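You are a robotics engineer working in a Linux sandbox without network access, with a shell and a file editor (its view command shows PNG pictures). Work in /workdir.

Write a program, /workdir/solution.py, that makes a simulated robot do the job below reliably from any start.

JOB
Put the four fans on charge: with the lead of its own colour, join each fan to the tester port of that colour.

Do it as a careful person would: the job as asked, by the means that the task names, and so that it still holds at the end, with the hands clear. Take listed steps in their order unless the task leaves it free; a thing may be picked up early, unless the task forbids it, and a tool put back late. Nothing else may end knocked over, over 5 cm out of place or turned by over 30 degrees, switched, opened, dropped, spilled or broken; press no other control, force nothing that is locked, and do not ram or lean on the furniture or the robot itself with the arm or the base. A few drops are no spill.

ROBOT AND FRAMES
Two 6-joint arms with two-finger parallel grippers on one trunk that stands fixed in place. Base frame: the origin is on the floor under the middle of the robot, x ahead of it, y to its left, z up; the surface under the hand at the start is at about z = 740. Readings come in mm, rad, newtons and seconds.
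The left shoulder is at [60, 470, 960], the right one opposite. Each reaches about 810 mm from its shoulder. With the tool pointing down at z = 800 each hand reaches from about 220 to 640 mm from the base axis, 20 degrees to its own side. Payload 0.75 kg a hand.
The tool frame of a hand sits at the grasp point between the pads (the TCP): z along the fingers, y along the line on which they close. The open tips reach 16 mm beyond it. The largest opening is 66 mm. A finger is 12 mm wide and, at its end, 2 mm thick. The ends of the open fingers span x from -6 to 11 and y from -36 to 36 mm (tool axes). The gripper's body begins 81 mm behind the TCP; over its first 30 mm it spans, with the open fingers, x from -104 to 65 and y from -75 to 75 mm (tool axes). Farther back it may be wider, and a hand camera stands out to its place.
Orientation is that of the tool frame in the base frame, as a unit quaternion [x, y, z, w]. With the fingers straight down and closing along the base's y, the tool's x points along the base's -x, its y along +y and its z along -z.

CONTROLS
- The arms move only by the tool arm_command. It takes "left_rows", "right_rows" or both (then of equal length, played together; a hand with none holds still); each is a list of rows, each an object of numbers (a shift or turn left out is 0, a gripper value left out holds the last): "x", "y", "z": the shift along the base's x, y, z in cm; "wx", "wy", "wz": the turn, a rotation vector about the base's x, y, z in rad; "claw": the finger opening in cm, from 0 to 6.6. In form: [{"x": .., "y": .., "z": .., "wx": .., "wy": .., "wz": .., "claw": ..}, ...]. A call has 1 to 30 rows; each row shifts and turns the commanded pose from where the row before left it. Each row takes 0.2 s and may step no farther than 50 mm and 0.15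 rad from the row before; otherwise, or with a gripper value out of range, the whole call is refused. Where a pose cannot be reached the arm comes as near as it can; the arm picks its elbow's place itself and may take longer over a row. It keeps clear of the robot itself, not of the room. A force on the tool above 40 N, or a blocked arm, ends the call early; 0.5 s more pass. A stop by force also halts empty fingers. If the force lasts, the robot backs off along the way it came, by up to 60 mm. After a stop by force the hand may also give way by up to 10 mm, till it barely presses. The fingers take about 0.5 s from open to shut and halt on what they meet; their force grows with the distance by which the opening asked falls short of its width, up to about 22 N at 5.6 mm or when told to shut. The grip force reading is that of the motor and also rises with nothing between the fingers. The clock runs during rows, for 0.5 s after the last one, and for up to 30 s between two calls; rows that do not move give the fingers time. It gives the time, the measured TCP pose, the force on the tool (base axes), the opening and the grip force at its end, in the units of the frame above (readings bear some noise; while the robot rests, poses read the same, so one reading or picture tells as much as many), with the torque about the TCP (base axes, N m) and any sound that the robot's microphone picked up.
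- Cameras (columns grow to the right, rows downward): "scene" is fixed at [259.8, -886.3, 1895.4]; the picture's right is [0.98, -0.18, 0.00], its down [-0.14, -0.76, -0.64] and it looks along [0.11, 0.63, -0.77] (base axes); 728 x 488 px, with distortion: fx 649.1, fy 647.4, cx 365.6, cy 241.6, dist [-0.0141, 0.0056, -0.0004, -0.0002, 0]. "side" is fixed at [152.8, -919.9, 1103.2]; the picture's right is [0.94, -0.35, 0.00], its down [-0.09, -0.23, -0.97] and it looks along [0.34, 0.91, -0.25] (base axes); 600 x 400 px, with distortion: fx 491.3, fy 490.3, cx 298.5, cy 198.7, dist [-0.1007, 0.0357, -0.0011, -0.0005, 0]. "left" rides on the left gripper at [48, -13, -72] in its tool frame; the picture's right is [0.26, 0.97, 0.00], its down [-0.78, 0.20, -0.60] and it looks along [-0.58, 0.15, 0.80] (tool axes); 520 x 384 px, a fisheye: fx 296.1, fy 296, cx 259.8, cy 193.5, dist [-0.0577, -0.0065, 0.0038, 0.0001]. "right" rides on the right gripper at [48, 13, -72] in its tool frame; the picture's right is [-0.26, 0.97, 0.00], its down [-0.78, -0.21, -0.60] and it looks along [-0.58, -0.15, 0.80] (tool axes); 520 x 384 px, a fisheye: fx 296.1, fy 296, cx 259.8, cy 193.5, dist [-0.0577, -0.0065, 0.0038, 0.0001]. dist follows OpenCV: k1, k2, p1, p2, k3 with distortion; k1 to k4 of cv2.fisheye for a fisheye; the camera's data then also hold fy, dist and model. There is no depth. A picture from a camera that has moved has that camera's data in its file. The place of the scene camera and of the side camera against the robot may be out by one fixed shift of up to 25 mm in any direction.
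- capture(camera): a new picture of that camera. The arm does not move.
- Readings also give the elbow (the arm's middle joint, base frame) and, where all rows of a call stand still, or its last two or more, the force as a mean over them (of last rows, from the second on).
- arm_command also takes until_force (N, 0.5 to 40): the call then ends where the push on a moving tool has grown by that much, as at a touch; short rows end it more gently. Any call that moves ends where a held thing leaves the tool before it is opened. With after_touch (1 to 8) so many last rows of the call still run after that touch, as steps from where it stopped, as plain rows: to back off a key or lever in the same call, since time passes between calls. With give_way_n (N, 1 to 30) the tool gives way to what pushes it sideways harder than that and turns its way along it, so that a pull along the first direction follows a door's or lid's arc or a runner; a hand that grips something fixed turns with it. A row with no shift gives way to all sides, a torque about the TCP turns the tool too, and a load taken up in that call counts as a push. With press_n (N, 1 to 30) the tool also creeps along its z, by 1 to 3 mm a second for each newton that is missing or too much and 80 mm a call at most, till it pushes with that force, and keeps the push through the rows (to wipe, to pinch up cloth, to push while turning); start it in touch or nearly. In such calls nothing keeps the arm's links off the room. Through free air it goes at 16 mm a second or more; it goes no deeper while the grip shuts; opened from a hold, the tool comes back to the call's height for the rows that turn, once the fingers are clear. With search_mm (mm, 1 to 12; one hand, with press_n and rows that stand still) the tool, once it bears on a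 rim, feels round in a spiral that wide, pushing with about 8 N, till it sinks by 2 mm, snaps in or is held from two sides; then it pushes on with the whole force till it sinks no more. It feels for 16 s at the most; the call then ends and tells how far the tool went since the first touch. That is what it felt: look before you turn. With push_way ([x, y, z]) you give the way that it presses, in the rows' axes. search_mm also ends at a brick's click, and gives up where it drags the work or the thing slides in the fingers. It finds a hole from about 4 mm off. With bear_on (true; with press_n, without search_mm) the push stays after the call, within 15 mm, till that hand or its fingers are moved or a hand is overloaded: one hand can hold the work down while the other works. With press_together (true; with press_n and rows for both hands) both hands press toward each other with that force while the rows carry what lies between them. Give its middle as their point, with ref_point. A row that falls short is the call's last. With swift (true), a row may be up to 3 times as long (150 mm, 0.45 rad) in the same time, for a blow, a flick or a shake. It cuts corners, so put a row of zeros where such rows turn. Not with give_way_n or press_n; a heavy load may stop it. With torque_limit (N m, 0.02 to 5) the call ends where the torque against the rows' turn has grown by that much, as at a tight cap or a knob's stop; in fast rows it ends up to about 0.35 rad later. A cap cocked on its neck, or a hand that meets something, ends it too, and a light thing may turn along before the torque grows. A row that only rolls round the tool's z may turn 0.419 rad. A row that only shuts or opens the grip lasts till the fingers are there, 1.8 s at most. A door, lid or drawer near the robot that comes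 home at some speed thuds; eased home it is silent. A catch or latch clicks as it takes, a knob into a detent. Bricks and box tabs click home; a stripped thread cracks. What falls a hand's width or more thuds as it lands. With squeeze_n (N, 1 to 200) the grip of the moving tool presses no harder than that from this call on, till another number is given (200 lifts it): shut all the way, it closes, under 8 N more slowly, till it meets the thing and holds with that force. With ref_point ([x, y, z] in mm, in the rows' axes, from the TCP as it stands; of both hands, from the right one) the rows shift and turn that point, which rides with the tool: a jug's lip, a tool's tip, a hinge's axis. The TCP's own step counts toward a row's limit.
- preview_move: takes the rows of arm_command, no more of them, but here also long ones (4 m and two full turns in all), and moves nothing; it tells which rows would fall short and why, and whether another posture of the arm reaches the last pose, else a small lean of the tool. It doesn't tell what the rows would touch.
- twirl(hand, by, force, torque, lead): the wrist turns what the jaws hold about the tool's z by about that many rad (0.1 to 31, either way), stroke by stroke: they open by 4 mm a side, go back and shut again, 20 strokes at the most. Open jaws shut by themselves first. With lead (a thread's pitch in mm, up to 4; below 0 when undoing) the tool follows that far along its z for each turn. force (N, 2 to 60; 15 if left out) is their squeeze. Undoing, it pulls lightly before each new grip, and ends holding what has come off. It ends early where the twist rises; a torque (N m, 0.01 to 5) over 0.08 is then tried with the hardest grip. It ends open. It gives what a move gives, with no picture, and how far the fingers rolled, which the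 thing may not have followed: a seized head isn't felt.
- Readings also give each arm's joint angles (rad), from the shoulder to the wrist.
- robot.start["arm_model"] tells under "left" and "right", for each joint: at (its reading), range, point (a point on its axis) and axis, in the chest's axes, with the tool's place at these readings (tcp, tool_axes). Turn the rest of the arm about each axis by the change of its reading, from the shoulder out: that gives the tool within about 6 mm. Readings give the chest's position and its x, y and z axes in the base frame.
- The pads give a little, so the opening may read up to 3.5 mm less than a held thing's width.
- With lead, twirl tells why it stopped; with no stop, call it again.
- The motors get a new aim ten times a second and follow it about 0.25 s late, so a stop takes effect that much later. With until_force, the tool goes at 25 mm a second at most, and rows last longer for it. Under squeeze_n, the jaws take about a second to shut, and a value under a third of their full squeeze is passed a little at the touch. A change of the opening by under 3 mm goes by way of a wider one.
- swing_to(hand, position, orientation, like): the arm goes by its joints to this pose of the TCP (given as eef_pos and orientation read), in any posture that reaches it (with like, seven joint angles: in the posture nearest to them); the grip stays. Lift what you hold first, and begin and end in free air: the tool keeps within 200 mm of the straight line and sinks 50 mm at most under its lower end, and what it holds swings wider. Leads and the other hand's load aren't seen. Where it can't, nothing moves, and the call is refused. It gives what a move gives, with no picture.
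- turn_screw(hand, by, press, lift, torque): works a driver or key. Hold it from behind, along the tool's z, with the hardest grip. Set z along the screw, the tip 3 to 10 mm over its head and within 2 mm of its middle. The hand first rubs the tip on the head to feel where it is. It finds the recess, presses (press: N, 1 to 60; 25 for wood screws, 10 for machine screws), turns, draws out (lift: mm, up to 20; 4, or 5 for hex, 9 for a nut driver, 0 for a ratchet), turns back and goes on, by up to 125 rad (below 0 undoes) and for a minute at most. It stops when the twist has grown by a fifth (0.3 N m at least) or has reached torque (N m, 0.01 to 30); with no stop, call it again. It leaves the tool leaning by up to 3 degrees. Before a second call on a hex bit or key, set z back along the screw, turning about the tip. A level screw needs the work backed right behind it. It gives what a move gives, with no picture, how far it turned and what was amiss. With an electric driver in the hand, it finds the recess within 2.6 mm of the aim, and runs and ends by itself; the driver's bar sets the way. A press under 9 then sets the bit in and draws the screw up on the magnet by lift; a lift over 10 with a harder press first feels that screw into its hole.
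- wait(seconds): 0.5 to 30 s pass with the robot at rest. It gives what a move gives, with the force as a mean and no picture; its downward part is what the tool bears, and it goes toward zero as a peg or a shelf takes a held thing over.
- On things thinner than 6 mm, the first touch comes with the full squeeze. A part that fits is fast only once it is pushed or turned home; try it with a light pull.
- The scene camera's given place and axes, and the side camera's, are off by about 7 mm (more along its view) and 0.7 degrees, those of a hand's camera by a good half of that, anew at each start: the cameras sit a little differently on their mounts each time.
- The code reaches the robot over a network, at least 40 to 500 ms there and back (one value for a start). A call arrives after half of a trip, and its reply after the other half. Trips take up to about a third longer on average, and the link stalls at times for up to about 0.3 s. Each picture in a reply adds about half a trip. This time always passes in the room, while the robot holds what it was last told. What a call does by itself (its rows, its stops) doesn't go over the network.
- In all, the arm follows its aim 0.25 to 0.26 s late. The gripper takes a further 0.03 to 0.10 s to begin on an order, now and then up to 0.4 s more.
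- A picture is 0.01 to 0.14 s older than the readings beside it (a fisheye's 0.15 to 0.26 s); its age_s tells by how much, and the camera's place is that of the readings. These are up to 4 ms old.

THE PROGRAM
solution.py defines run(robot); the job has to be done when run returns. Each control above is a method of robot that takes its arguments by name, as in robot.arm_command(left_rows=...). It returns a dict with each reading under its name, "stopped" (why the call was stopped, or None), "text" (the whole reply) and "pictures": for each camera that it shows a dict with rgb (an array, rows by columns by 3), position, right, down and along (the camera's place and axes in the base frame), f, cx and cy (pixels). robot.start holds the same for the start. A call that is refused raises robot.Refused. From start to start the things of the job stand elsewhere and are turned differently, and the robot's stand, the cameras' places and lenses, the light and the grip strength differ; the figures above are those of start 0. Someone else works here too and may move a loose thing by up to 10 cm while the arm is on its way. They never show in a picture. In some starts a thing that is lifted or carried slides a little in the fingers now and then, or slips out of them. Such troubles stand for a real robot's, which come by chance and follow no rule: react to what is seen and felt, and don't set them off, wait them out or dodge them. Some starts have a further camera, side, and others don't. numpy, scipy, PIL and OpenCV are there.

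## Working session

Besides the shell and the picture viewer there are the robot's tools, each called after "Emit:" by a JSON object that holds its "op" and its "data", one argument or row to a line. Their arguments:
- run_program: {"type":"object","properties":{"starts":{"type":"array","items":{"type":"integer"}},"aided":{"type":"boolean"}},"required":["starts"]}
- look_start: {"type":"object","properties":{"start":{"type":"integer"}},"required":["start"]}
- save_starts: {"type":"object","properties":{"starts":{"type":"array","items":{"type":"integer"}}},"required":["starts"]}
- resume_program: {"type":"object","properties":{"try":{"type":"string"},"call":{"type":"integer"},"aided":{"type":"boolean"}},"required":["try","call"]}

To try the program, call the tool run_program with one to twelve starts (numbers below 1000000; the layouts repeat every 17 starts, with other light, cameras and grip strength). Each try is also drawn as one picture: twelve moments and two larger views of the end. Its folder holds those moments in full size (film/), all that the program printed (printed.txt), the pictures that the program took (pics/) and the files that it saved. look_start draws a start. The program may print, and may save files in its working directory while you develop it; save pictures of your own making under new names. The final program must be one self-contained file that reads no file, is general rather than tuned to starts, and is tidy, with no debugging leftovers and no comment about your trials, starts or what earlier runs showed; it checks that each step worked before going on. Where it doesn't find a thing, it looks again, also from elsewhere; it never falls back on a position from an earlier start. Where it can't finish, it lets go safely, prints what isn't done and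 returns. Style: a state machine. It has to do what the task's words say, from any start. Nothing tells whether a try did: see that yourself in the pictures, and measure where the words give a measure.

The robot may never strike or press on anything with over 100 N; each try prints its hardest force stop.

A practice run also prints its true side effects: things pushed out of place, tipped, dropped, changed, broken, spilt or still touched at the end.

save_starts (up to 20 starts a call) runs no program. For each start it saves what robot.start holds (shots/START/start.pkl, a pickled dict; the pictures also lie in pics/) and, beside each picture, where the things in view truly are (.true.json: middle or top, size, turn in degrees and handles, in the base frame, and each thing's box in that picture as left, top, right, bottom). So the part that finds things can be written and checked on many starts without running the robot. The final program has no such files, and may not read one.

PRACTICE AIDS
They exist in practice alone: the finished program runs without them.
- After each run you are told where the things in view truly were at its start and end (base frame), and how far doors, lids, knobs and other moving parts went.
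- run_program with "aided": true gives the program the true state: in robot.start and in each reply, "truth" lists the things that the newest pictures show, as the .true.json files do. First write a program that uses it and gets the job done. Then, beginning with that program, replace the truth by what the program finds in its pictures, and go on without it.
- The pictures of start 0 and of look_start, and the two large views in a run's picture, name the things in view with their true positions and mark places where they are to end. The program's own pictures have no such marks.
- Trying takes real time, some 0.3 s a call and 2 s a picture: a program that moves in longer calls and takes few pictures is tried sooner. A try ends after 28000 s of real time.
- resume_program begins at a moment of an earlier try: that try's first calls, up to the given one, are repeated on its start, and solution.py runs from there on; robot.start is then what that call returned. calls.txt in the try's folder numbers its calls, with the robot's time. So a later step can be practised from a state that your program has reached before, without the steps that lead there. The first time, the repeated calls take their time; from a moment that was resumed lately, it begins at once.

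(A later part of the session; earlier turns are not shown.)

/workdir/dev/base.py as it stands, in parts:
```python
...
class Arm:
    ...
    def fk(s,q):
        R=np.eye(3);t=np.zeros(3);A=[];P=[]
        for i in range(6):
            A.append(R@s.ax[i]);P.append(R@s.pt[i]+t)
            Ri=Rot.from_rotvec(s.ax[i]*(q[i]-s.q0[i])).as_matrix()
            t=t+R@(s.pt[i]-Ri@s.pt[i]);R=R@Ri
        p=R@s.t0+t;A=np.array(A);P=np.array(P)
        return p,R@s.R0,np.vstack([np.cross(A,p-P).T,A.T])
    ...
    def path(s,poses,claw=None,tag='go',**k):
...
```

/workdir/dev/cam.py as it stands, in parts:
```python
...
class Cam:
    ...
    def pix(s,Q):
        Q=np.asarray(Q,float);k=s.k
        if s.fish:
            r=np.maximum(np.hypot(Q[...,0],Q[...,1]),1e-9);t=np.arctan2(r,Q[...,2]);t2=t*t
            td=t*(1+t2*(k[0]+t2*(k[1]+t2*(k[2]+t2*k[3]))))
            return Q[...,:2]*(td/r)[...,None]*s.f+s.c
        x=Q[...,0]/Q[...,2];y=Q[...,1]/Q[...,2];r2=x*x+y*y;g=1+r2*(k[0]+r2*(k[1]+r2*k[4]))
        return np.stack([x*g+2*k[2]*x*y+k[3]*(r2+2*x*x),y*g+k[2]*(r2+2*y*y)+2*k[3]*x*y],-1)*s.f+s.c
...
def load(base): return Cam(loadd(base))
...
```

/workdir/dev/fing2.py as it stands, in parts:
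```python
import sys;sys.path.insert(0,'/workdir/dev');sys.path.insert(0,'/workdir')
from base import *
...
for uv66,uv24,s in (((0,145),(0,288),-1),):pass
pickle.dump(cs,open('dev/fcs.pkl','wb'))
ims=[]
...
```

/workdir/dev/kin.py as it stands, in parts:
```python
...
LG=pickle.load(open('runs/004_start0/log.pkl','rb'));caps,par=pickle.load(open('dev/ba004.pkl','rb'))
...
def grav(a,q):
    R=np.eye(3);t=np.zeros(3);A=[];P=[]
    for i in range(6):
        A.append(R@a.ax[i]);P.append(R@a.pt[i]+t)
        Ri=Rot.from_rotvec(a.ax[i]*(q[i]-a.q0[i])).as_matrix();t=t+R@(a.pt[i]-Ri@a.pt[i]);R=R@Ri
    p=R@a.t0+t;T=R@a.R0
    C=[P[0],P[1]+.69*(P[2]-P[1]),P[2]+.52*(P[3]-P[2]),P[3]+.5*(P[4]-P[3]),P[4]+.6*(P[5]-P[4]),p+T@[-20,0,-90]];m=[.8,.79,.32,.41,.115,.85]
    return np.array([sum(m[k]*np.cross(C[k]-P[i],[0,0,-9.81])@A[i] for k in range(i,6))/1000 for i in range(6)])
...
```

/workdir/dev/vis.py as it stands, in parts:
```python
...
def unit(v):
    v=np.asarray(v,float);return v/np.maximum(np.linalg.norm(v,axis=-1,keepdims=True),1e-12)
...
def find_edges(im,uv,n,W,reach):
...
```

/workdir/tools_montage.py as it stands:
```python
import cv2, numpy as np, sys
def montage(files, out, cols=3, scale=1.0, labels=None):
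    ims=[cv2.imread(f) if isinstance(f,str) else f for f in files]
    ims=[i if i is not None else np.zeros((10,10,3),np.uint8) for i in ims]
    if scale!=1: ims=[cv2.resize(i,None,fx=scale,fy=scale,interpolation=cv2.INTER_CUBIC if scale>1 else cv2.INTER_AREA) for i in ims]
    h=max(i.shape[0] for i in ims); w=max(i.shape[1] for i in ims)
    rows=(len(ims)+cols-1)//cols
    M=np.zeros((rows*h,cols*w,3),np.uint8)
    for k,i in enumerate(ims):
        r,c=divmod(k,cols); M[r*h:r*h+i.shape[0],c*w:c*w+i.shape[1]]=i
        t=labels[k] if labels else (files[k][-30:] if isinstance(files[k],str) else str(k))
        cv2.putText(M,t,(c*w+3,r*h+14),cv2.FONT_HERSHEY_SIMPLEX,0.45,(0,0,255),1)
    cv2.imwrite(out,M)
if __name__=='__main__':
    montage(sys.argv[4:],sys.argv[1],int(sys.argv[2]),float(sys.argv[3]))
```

```bash
cd /workdir; cat > dev/fing3.py <<'E'
import sys;sys.path.insert(0,'/workdir/dev');sys.path.insert(0,'/workdir')
from base import *
from cam import *;from vis import *
from scipy.optimize import least_squares
from tools_montage import montage
cs=pickle.load(open('dev/fcs.pkl','rb'))
PAR=dict(xa=5,za=16,xb=-5,zb=15,xd=-25,t=1.5,xc=7,yc=17,y0=0)
def model(p,w):
    P=[];T=[];O=[]
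    for s in(1,-1):
        y=w/2+p['y0'];A=np.array([p['xa'],s*y,p['za']]);B=np.array([p['xb'],s*y,p['zb']]);D=np.array([p['xd'],s*y,-14]);A2=A+[0,s*p['t'],0];C=np.array([p['xc'],s*(y+p['yc']),-14])
        for a,b,o,n,lo,hi in((A,B,[0,-s,.5],5,.15,.85),(B,D,[-1,-s,0],10,.1,1),(A2,C,[1,s,1],10,.1,.8)):
            for t in np.linspace(lo,hi,n):P.append(a+(b-a)*t);T.append(unit(b-a));O.append(o)
    return np.array(P),np.array(T),np.array(O,float)
def project(c,d,M):
    P,T,O=M;R=rot(d[3:]/200)@c.R;Q=(P-c.p-d[:3])@R;uv=c.pix(Q);t=unit(c.pix(Q+T@R*.1)-uv);n=np.stack([t[:,1],-t[:,0]],1)
    ce=np.repeat([uv[5:25].mean(0),uv[30:].mean(0)],25,0)
    n*=np.sign(((uv-ce)*n).sum(1))[:,None];return uv,n
G=max(c.g for c in cs)+1;off=np.zeros((G,6));par=dict(PAR);K=list(par)
def coarse(c):
    M=model(par,c.wd);uv,n=project(c,np.zeros(6),M);g=np.arange(-9,9.1,1.);D=np.stack(np.meshgrid(g,g,g),-1).reshape(-1,3)
    U=c.pix((M[0]-c.p-D[:,None])@c.R);L=np.log(cv2.GaussianBlur(c.im.mean(2),(0,0),1)+10)
    f=lambda q:cv2.remap(L,q[...,0].astype(np.float32),q[...,1].astype(np.float32),1)
    return D[(f(U+3*n)-f(U-3*n)).sum(1).argmax()]
for it,reach in enumerate((12,8,5,3,6,3,2,2)):
    if it==0:off[0,:3]=[4.2,4,0];use=[c for c in cs if c.g==0]
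    if it==4:
        use=cs
        for g in range(1,G):off[g,:3]=coarse([c for c in cs if c.g==g][0])
    H=np.zeros((len(K)+6*G,)*2);b=np.zeros(len(H));rs=[]
    for c in use:
        M=model(par,c.wd);d=off[c.g];uv,n=project(c,d,M);o,g,ci,co=find_edges(c.im,uv,n,np.tile([-1/3]*3,(50,1)),reach)
        J=np.zeros((50,len(H)))
        for j,k in enumerate(K):
            q=dict(par);q[k]+=.01;J[:,j]=((project(c,d,model(q,c.wd))[0]-uv)*n).sum(1)/.01
        for j in range(6):J[:,len(K)+6*c.g+j]=((project(c,d+np.eye(6)[j]*.01,M)[0]-uv)*n).sum(1)/.01
        ok=g>.08*c.w;w=ok/(1+(o/(reach*.25))**2)/.3**2;H+=J.T@(J*w[:,None]);b+=J.T@(w*o);rs.append(np.median(np.abs(o[ok])))
    pr=np.r_[np.full(len(K),.01),np.tile([1/9]*3+[1.5]*3,G)];pr[K.index('t')]=100
    d=np.linalg.solve(H+np.diag(pr),b-np.r_[np.zeros(len(K)),off.ravel()]*pr)
    for j,k in enumerate(K):par[k]+=d[j]
    off+=d[len(K):].reshape(-1,6);print(np.median(rs),np.max(rs),{k:round(float(v),2) for k,v in par.items()})
print(off[:6],off.std(0),np.abs(off).max(0))
ims=[]
for c in [cs[i] for i in(0,3,4,7,8,9)]:
    im=cv2.resize(c.rgb[...,::-1],None,fx=2,fy=2)
    for u in project(c,off[c.g],model(par,c.wd))[0]:cv2.circle(im,tuple((u*2+.5).round().astype(int)),2,(0,0,255),-1)
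    ims.append(im[180:560,140:900])
montage(ims,'v/m.png',2,1)
E
python3 dev/fing3.py
```

```text
4.020909926524224 4.385676639824761 {'xa': -1.17, 'za': 19.91, 'xb': -11.52, 'zb': 19.92, 'xd': -1.82, 't': 1.39, 'xc': 9.44, 'yc': 10.32, 'y0': 0.4}
1.2312654252772246 1.6301135657719295 {'xa': 0.51, 'za': 17.84, 'xb': -11.1, 'zb': 17.86, 'xd': -1.33, 't': 1.34, 'xc': 8.58, 'yc': 12.37, 'y0': 0.04}
0.3968005062660345 0.42376842659143116 {'xa': 0.68, 'za': 17.68, 'xb': -11.21, 'zb': 17.58, 'xd': -1.51, 't': 1.3, 'xc': 8.35, 'yc': 12.66, 'y0': 0.06}
0.2524803943459839 0.2780259433745719 {'xa': 0.64, 'za': 17.67, 'xb': -11.33, 'zb': 17.5, 'xd': -1.53, 't': 1.26, 'xc': 8.24, 'yc': 12.75, 'y0': 0.07}
1.167448648323702 2.1136158867270947 {'xa': 7.9, 'za': 17.53, 'xb': -4.13, 'zb': 16.64, 'xd': 3.05, 't': 1.02, 'xc': 14.97, 'yc': 12.48, 'y0': 0.19}
0.22292716752919112 0.6696460831951618 {'xa': 8.14, 'za': 17.23, 'xb': -3.66, 'zb': 16.59, 'xd': 1.1, 't': 0.9, 'xc': 14.98, 'yc': 12.56, 'y0': 0.21}
0.11984345721240433 0.45801027156897994 {'xa': 8.17, 'za': 17.22, 'xb': -3.25, 'zb': 16.9, 'xd': -1.47, 't': 0.78, 'xc': 14.98, 'yc': 12.5, 'y0': 0.28}
0.108117582889482 0.44344346998142836 {'xa': 8.16, 'za': 17.32, 'xb': -3.0, 'zb': 17.31, 'xd': -3.46, 't': 0.64, 'xc': 15.05, 'yc': 12.23, 'y0': 0.37}
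[[ 6.86  5.42 -1.89  2.18  2.2   0.43]
 [ 4.58 -0.64 -6.01 -4.23  1.73  0.11]
 [-3.74  4.54  7.17 -0.07  0.01 -0.  ]
 [ 0.86 -0.18  4.35 -0.02  0.02 -0.23]
 [-5.37  2.46  5.74 -0.32 -1.12 -0.44]
 [-3.95  0.73  0.89 -0.76 -0.22  1.14]] [2.83 2.43 4.12 1.   0.74 0.94] [7.4  5.42 9.37 4.23 2.2  2.38]
```

```bash
cd /workdir; sed -i 's/^PAR=.*/PAR=dict(xa=8.2,za=17.3,xb=-3,zb=17.3,xd=-5,t=1.5,xc=15,yc=12.2,y0=0.2)/; s/enumerate((12,8,5,3,6,3,2,2))/enumerate((5,4,3,3,3,3,3,3,2,2,2,2,2,2,2,2))/; s/if it==0:off.*/use=cs/; s/if it==4:/if it in(0,4):/; s/for g in range(1,G):off\[g,:3\]/for g in range(G):off[g]=0;off[g,:3]/' dev/fing3.py; python3 dev/fing3.py | tail -12
```

```text
0.14083053288474878 0.5325213395989328 {'xa': 8.07, 'za': 18.78, 'xb': -2.86, 'zb': 18.87, 'xd': -8.83, 't': -1.2, 'xc': 15.59, 'yc': 10.08, 'y0': 1.02}
0.13835513931737178 0.5223242971224735 {'xa': 8.1, 'za': 18.74, 'xb': -2.84, 'zb': 18.82, 'xd': -8.83, 't': -1.25, 'xc': 15.57, 'yc': 10.18, 'y0': 1.01}
0.13542627849952804 0.5209640551540097 {'xa': 8.13, 'za': 18.69, 'xb': -2.81, 'zb': 18.78, 'xd': -8.82, 't': -1.29, 'xc': 15.55, 'yc': 10.26, 'y0': 1.0}
0.13190411098609256 0.507591983667863 {'xa': 8.16, 'za': 18.65, 'xb': -2.79, 'zb': 18.74, 'xd': -8.8, 't': -1.32, 'xc': 15.54, 'yc': 10.31, 'y0': 0.98}
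0.13323375383884944 0.49889698301298685 {'xa': 8.17, 'za': 18.62, 'xb': -2.77, 'zb': 18.71, 'xd': -8.79, 't': -1.33, 'xc': 15.53, 'yc': 10.35, 'y0': 0.97}
0.13568833074069245 0.49575832759210514 {'xa': 8.19, 'za': 18.59, 'xb': -2.75, 'zb': 18.68, 'xd': -8.77, 't': -1.35, 'xc': 15.52, 'yc': 10.39, 'y0': 0.96}
[[ 6.43  4.98 -2.33  1.63  3.18 -0.31]
 [ 3.98 -0.2  -6.63 -4.17  3.08  1.24]
 [-3.53  5.75  6.91  2.35 -0.12  0.67]
 [ 1.17 -1.37  3.81 -2.43 -0.14 -0.99]
 [-5.73  3.88  7.4   3.25 -1.15  0.35]
 [-3.52 -0.37  0.38 -3.08 -0.54  0.54]] [3.03 2.58 4.18 2.57 0.98 0.92] [7.84 6.09 9.4  4.54 3.18 2.33]
```

View /workdir/v/m.png

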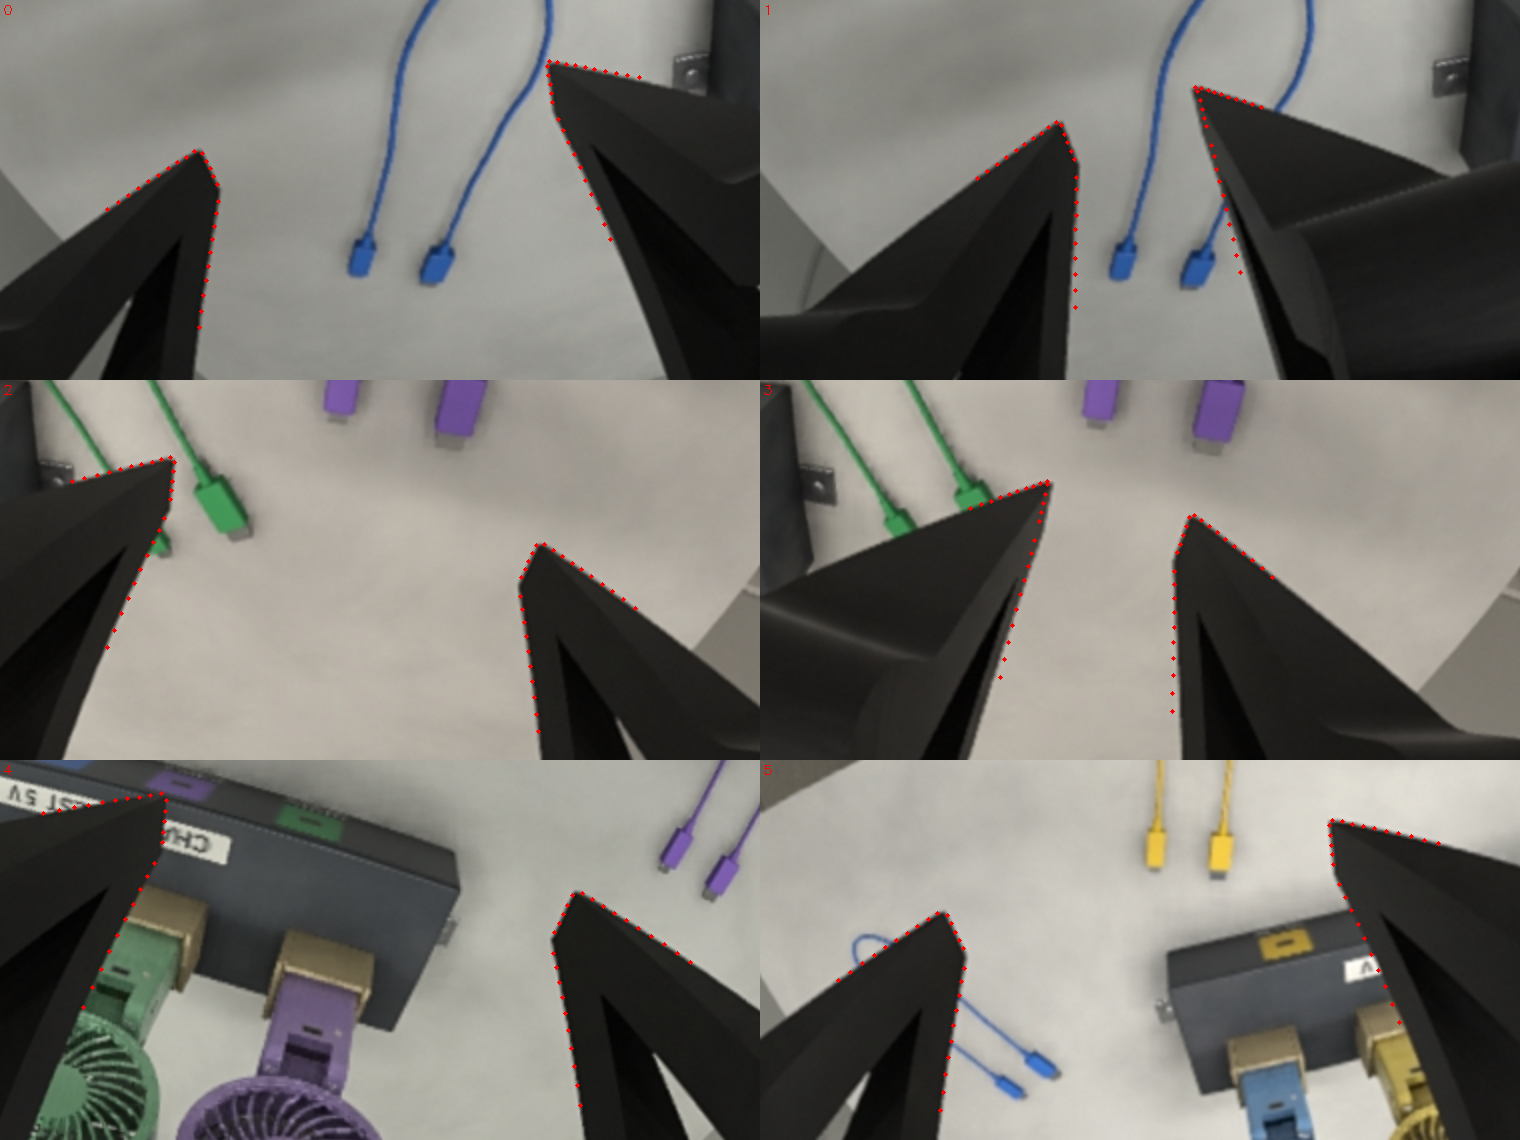

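```bash
cd /workdir; python3 - <<'E'
s=open('dev/fing3.py').read()
a=s.index('PAR=');b=s.index('        for a,b,o,n')
s=s[:a]+'''P0=dict(xa=8.2,za=17.3,xb=-3,zb=17.3,yb=0,xd=-8,yd=1,t=1.5,xc=15,yc=12.2,y0=0.2)
PAR={k+s:v for k,v in P0.items() for s in 'pm'}
def model(pp,w):
    P=[];T=[];O=[]
    for s in(1,-1):
        p={k:pp[k+('p' if s>0 else 'm')] for k in P0}
        y=w/2+p['y0'];A=np.array([p['xa'],s*y,p['za']]);B=np.array([p['xb'],s*(y+p['yb']),p['zb']]);D=np.array([p['xd'],s*(y+p['yd']),-14]);A2=A+[0,s*p['t'],0];C=np.array([p['xc'],s*(y+p['yc']),-14])
'''+s[b:]
s=s.replace("pr[K.index('t')]=100","pr[K.index('tp')]=pr[K.index('tm')]=1e6").replace("print(np.median(rs),np.max(rs),{k:round(float(v),2) for k,v in par.items()})","print(np.median(rs),np.max(rs))\nprint({k:round(float(v),2) for k,v in par.items()})")
open('dev/fing3.py','w').write(s)
E
python3 dev/fing3.py | tail -9
```

```text
0.074739053548732 0.29067663583277614
0.07514780919688174 0.2906032402950967
{'xap': 8.46, 'xam': 8.44, 'zap': 16.02, 'zam': 15.87, 'xbp': -1.32, 'xbm': -1.15, 'zbp': 15.78, 'zbm': 15.35, 'ybp': -0.14, 'ybm': -0.25, 'xdp': -11.82, 'xdm': -11.6, 'ydp': 2.75, 'ydm': 2.52, 'tp': 1.5, 'tm': 1.5, 'xcp': 14.6, 'xcm': 14.53, 'ycp': 14.15, 'ycm': 13.96, 'y0p': -0.96, 'y0m': 1.12}
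[[ 7.18  2.2  -1.48 -1.31  1.21 -1.85]
 [ 4.66  0.86 -5.69  0.17  1.34  1.87]
 [-3.72  3.4   6.53 -0.37  0.33 -0.29]
 [ 1.21 -1.05  3.81  0.84 -0.16 -0.62]
 [-6.09  1.37  6.98  0.15 -0.39 -0.76]
 [-3.89 -0.21  0.21 -0.08  0.2   0.79]] [3.21 2.4  4.04 0.69 0.6  0.91] [7.95 5.15 9.3  1.45 1.38 2.17]
```

```bash
cd /workdir
cat > dev/stiff.py <<'E'
import sys;sys.path.insert(0,'/workdir/dev');sys.path.insert(0,'/workdir')
from base import *
exec(open('dev/kin.py').read().split("for h in('left','right'):")[0])
def ik(a,p,R,q):
    for _ in range(6):
        P,Q,J=a.fk(q);q=q+np.linalg.solve(J,np.r_[p-P,Rot.from_matrix(R@Q.T).as_rotvec()])
    return q
for h in('left','right'):
    a=Arm(Rb,h);E=[];T=[];G=[];Q=[]
    for e in LG[1:]:
        if e['kind']=='cap' or e['h']!=h:continue
        a.r=e['r'];q=a.q();qc=ik(a,e['p'],e['R'],q);J=a.fk(q)[2];J[:3]/=1000
        if abs(q[4])<.4:continue
        E.append(qc-q);T.append(-J.T@np.r_[e['r'][h+'_ft_force'],e['r'][h+'_wrist_torque']]);G.append(grav(a,q));Q.append(q)
    E,T,G,Q=map(np.array,(E,T,G,Q))
    for j in range(6):
        X=np.c_[E[:,j],np.ones(len(E)),G[:,j]-G[:,j].mean()];c=np.linalg.lstsq(X,T[:,j],rcond=None)[0]
        print(h,j,'tau=k e+c+g',c,'res',(T[:,j]-X@c).std().round(3),'tau sd',T[:,j].std().round(3),'range',T[:,j].min().round(2),T[:,j].max().round(2),'G',G[:,j].mean().round(2),G[:,j].std().round(2))
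E
python3 dev/stiff.py
```

```text
left 0 tau=k e+c+g [9.9  0.03 0.  ] res 0.319 tau sd 0.32 range -0.59 1.18 G 0.0 0.0
left 1 tau=k e+c+g [26.48 -0.13 -0.03] res 0.331 tau sd 0.42 range -1.57 0.95 G 7.65 0.71
left 2 tau=k e+c+g [81.01  1.24 -1.11] res 0.516 tau sd 0.658 range -1.7 1.5 G 3.21 0.29
left 3 tau=k e+c+g [ 3.83 -0.1  -0.23] res 0.121 tau sd 0.125 range -0.3 0.25 G 0.4 0.09
left 4 tau=k e+c+g [-0.63  0.02  0.65] res 0.337 tau sd 0.353 range -1.47 1.03 G -0.24 0.16
left 5 tau=k e+c+g [0.33 0.01 1.13] res 0.027 tau sd 0.027 range -0.08 0.06 G -0.0 0.0
right 0 tau=k e+c+g [-6.78  0.1   0.  ] res 0.496 tau sd 0.497 range -0.94 1.38 G 0.0 0.0
right 1 tau=k e+c+g [12.74 -0.29 -0.09] res 0.438 tau sd 0.49 range -1.3 1.15 G 7.33 1.68
right 2 tau=k e+c+g [80.07  0.94 -0.6 ] res 0.833 tau sd 1.32 range -2.38 1.75 G 3.81 0.29
right 3 tau=k e+c+g [ 0.11  0.02 -0.12] res 0.174 tau sd 0.177 range -0.33 0.34 G 0.25 0.27
right 4 tau=k e+c+g [-4.61  0.02  0.99] res 0.806 tau sd 0.837 range -1.91 1.17 G 0.12 0.2
right 5 tau=k e+c+g [-0.27 -0.    5.21] res 0.021 tau sd 0.023 range -0.05 0.03 G 0.0 0.0
```

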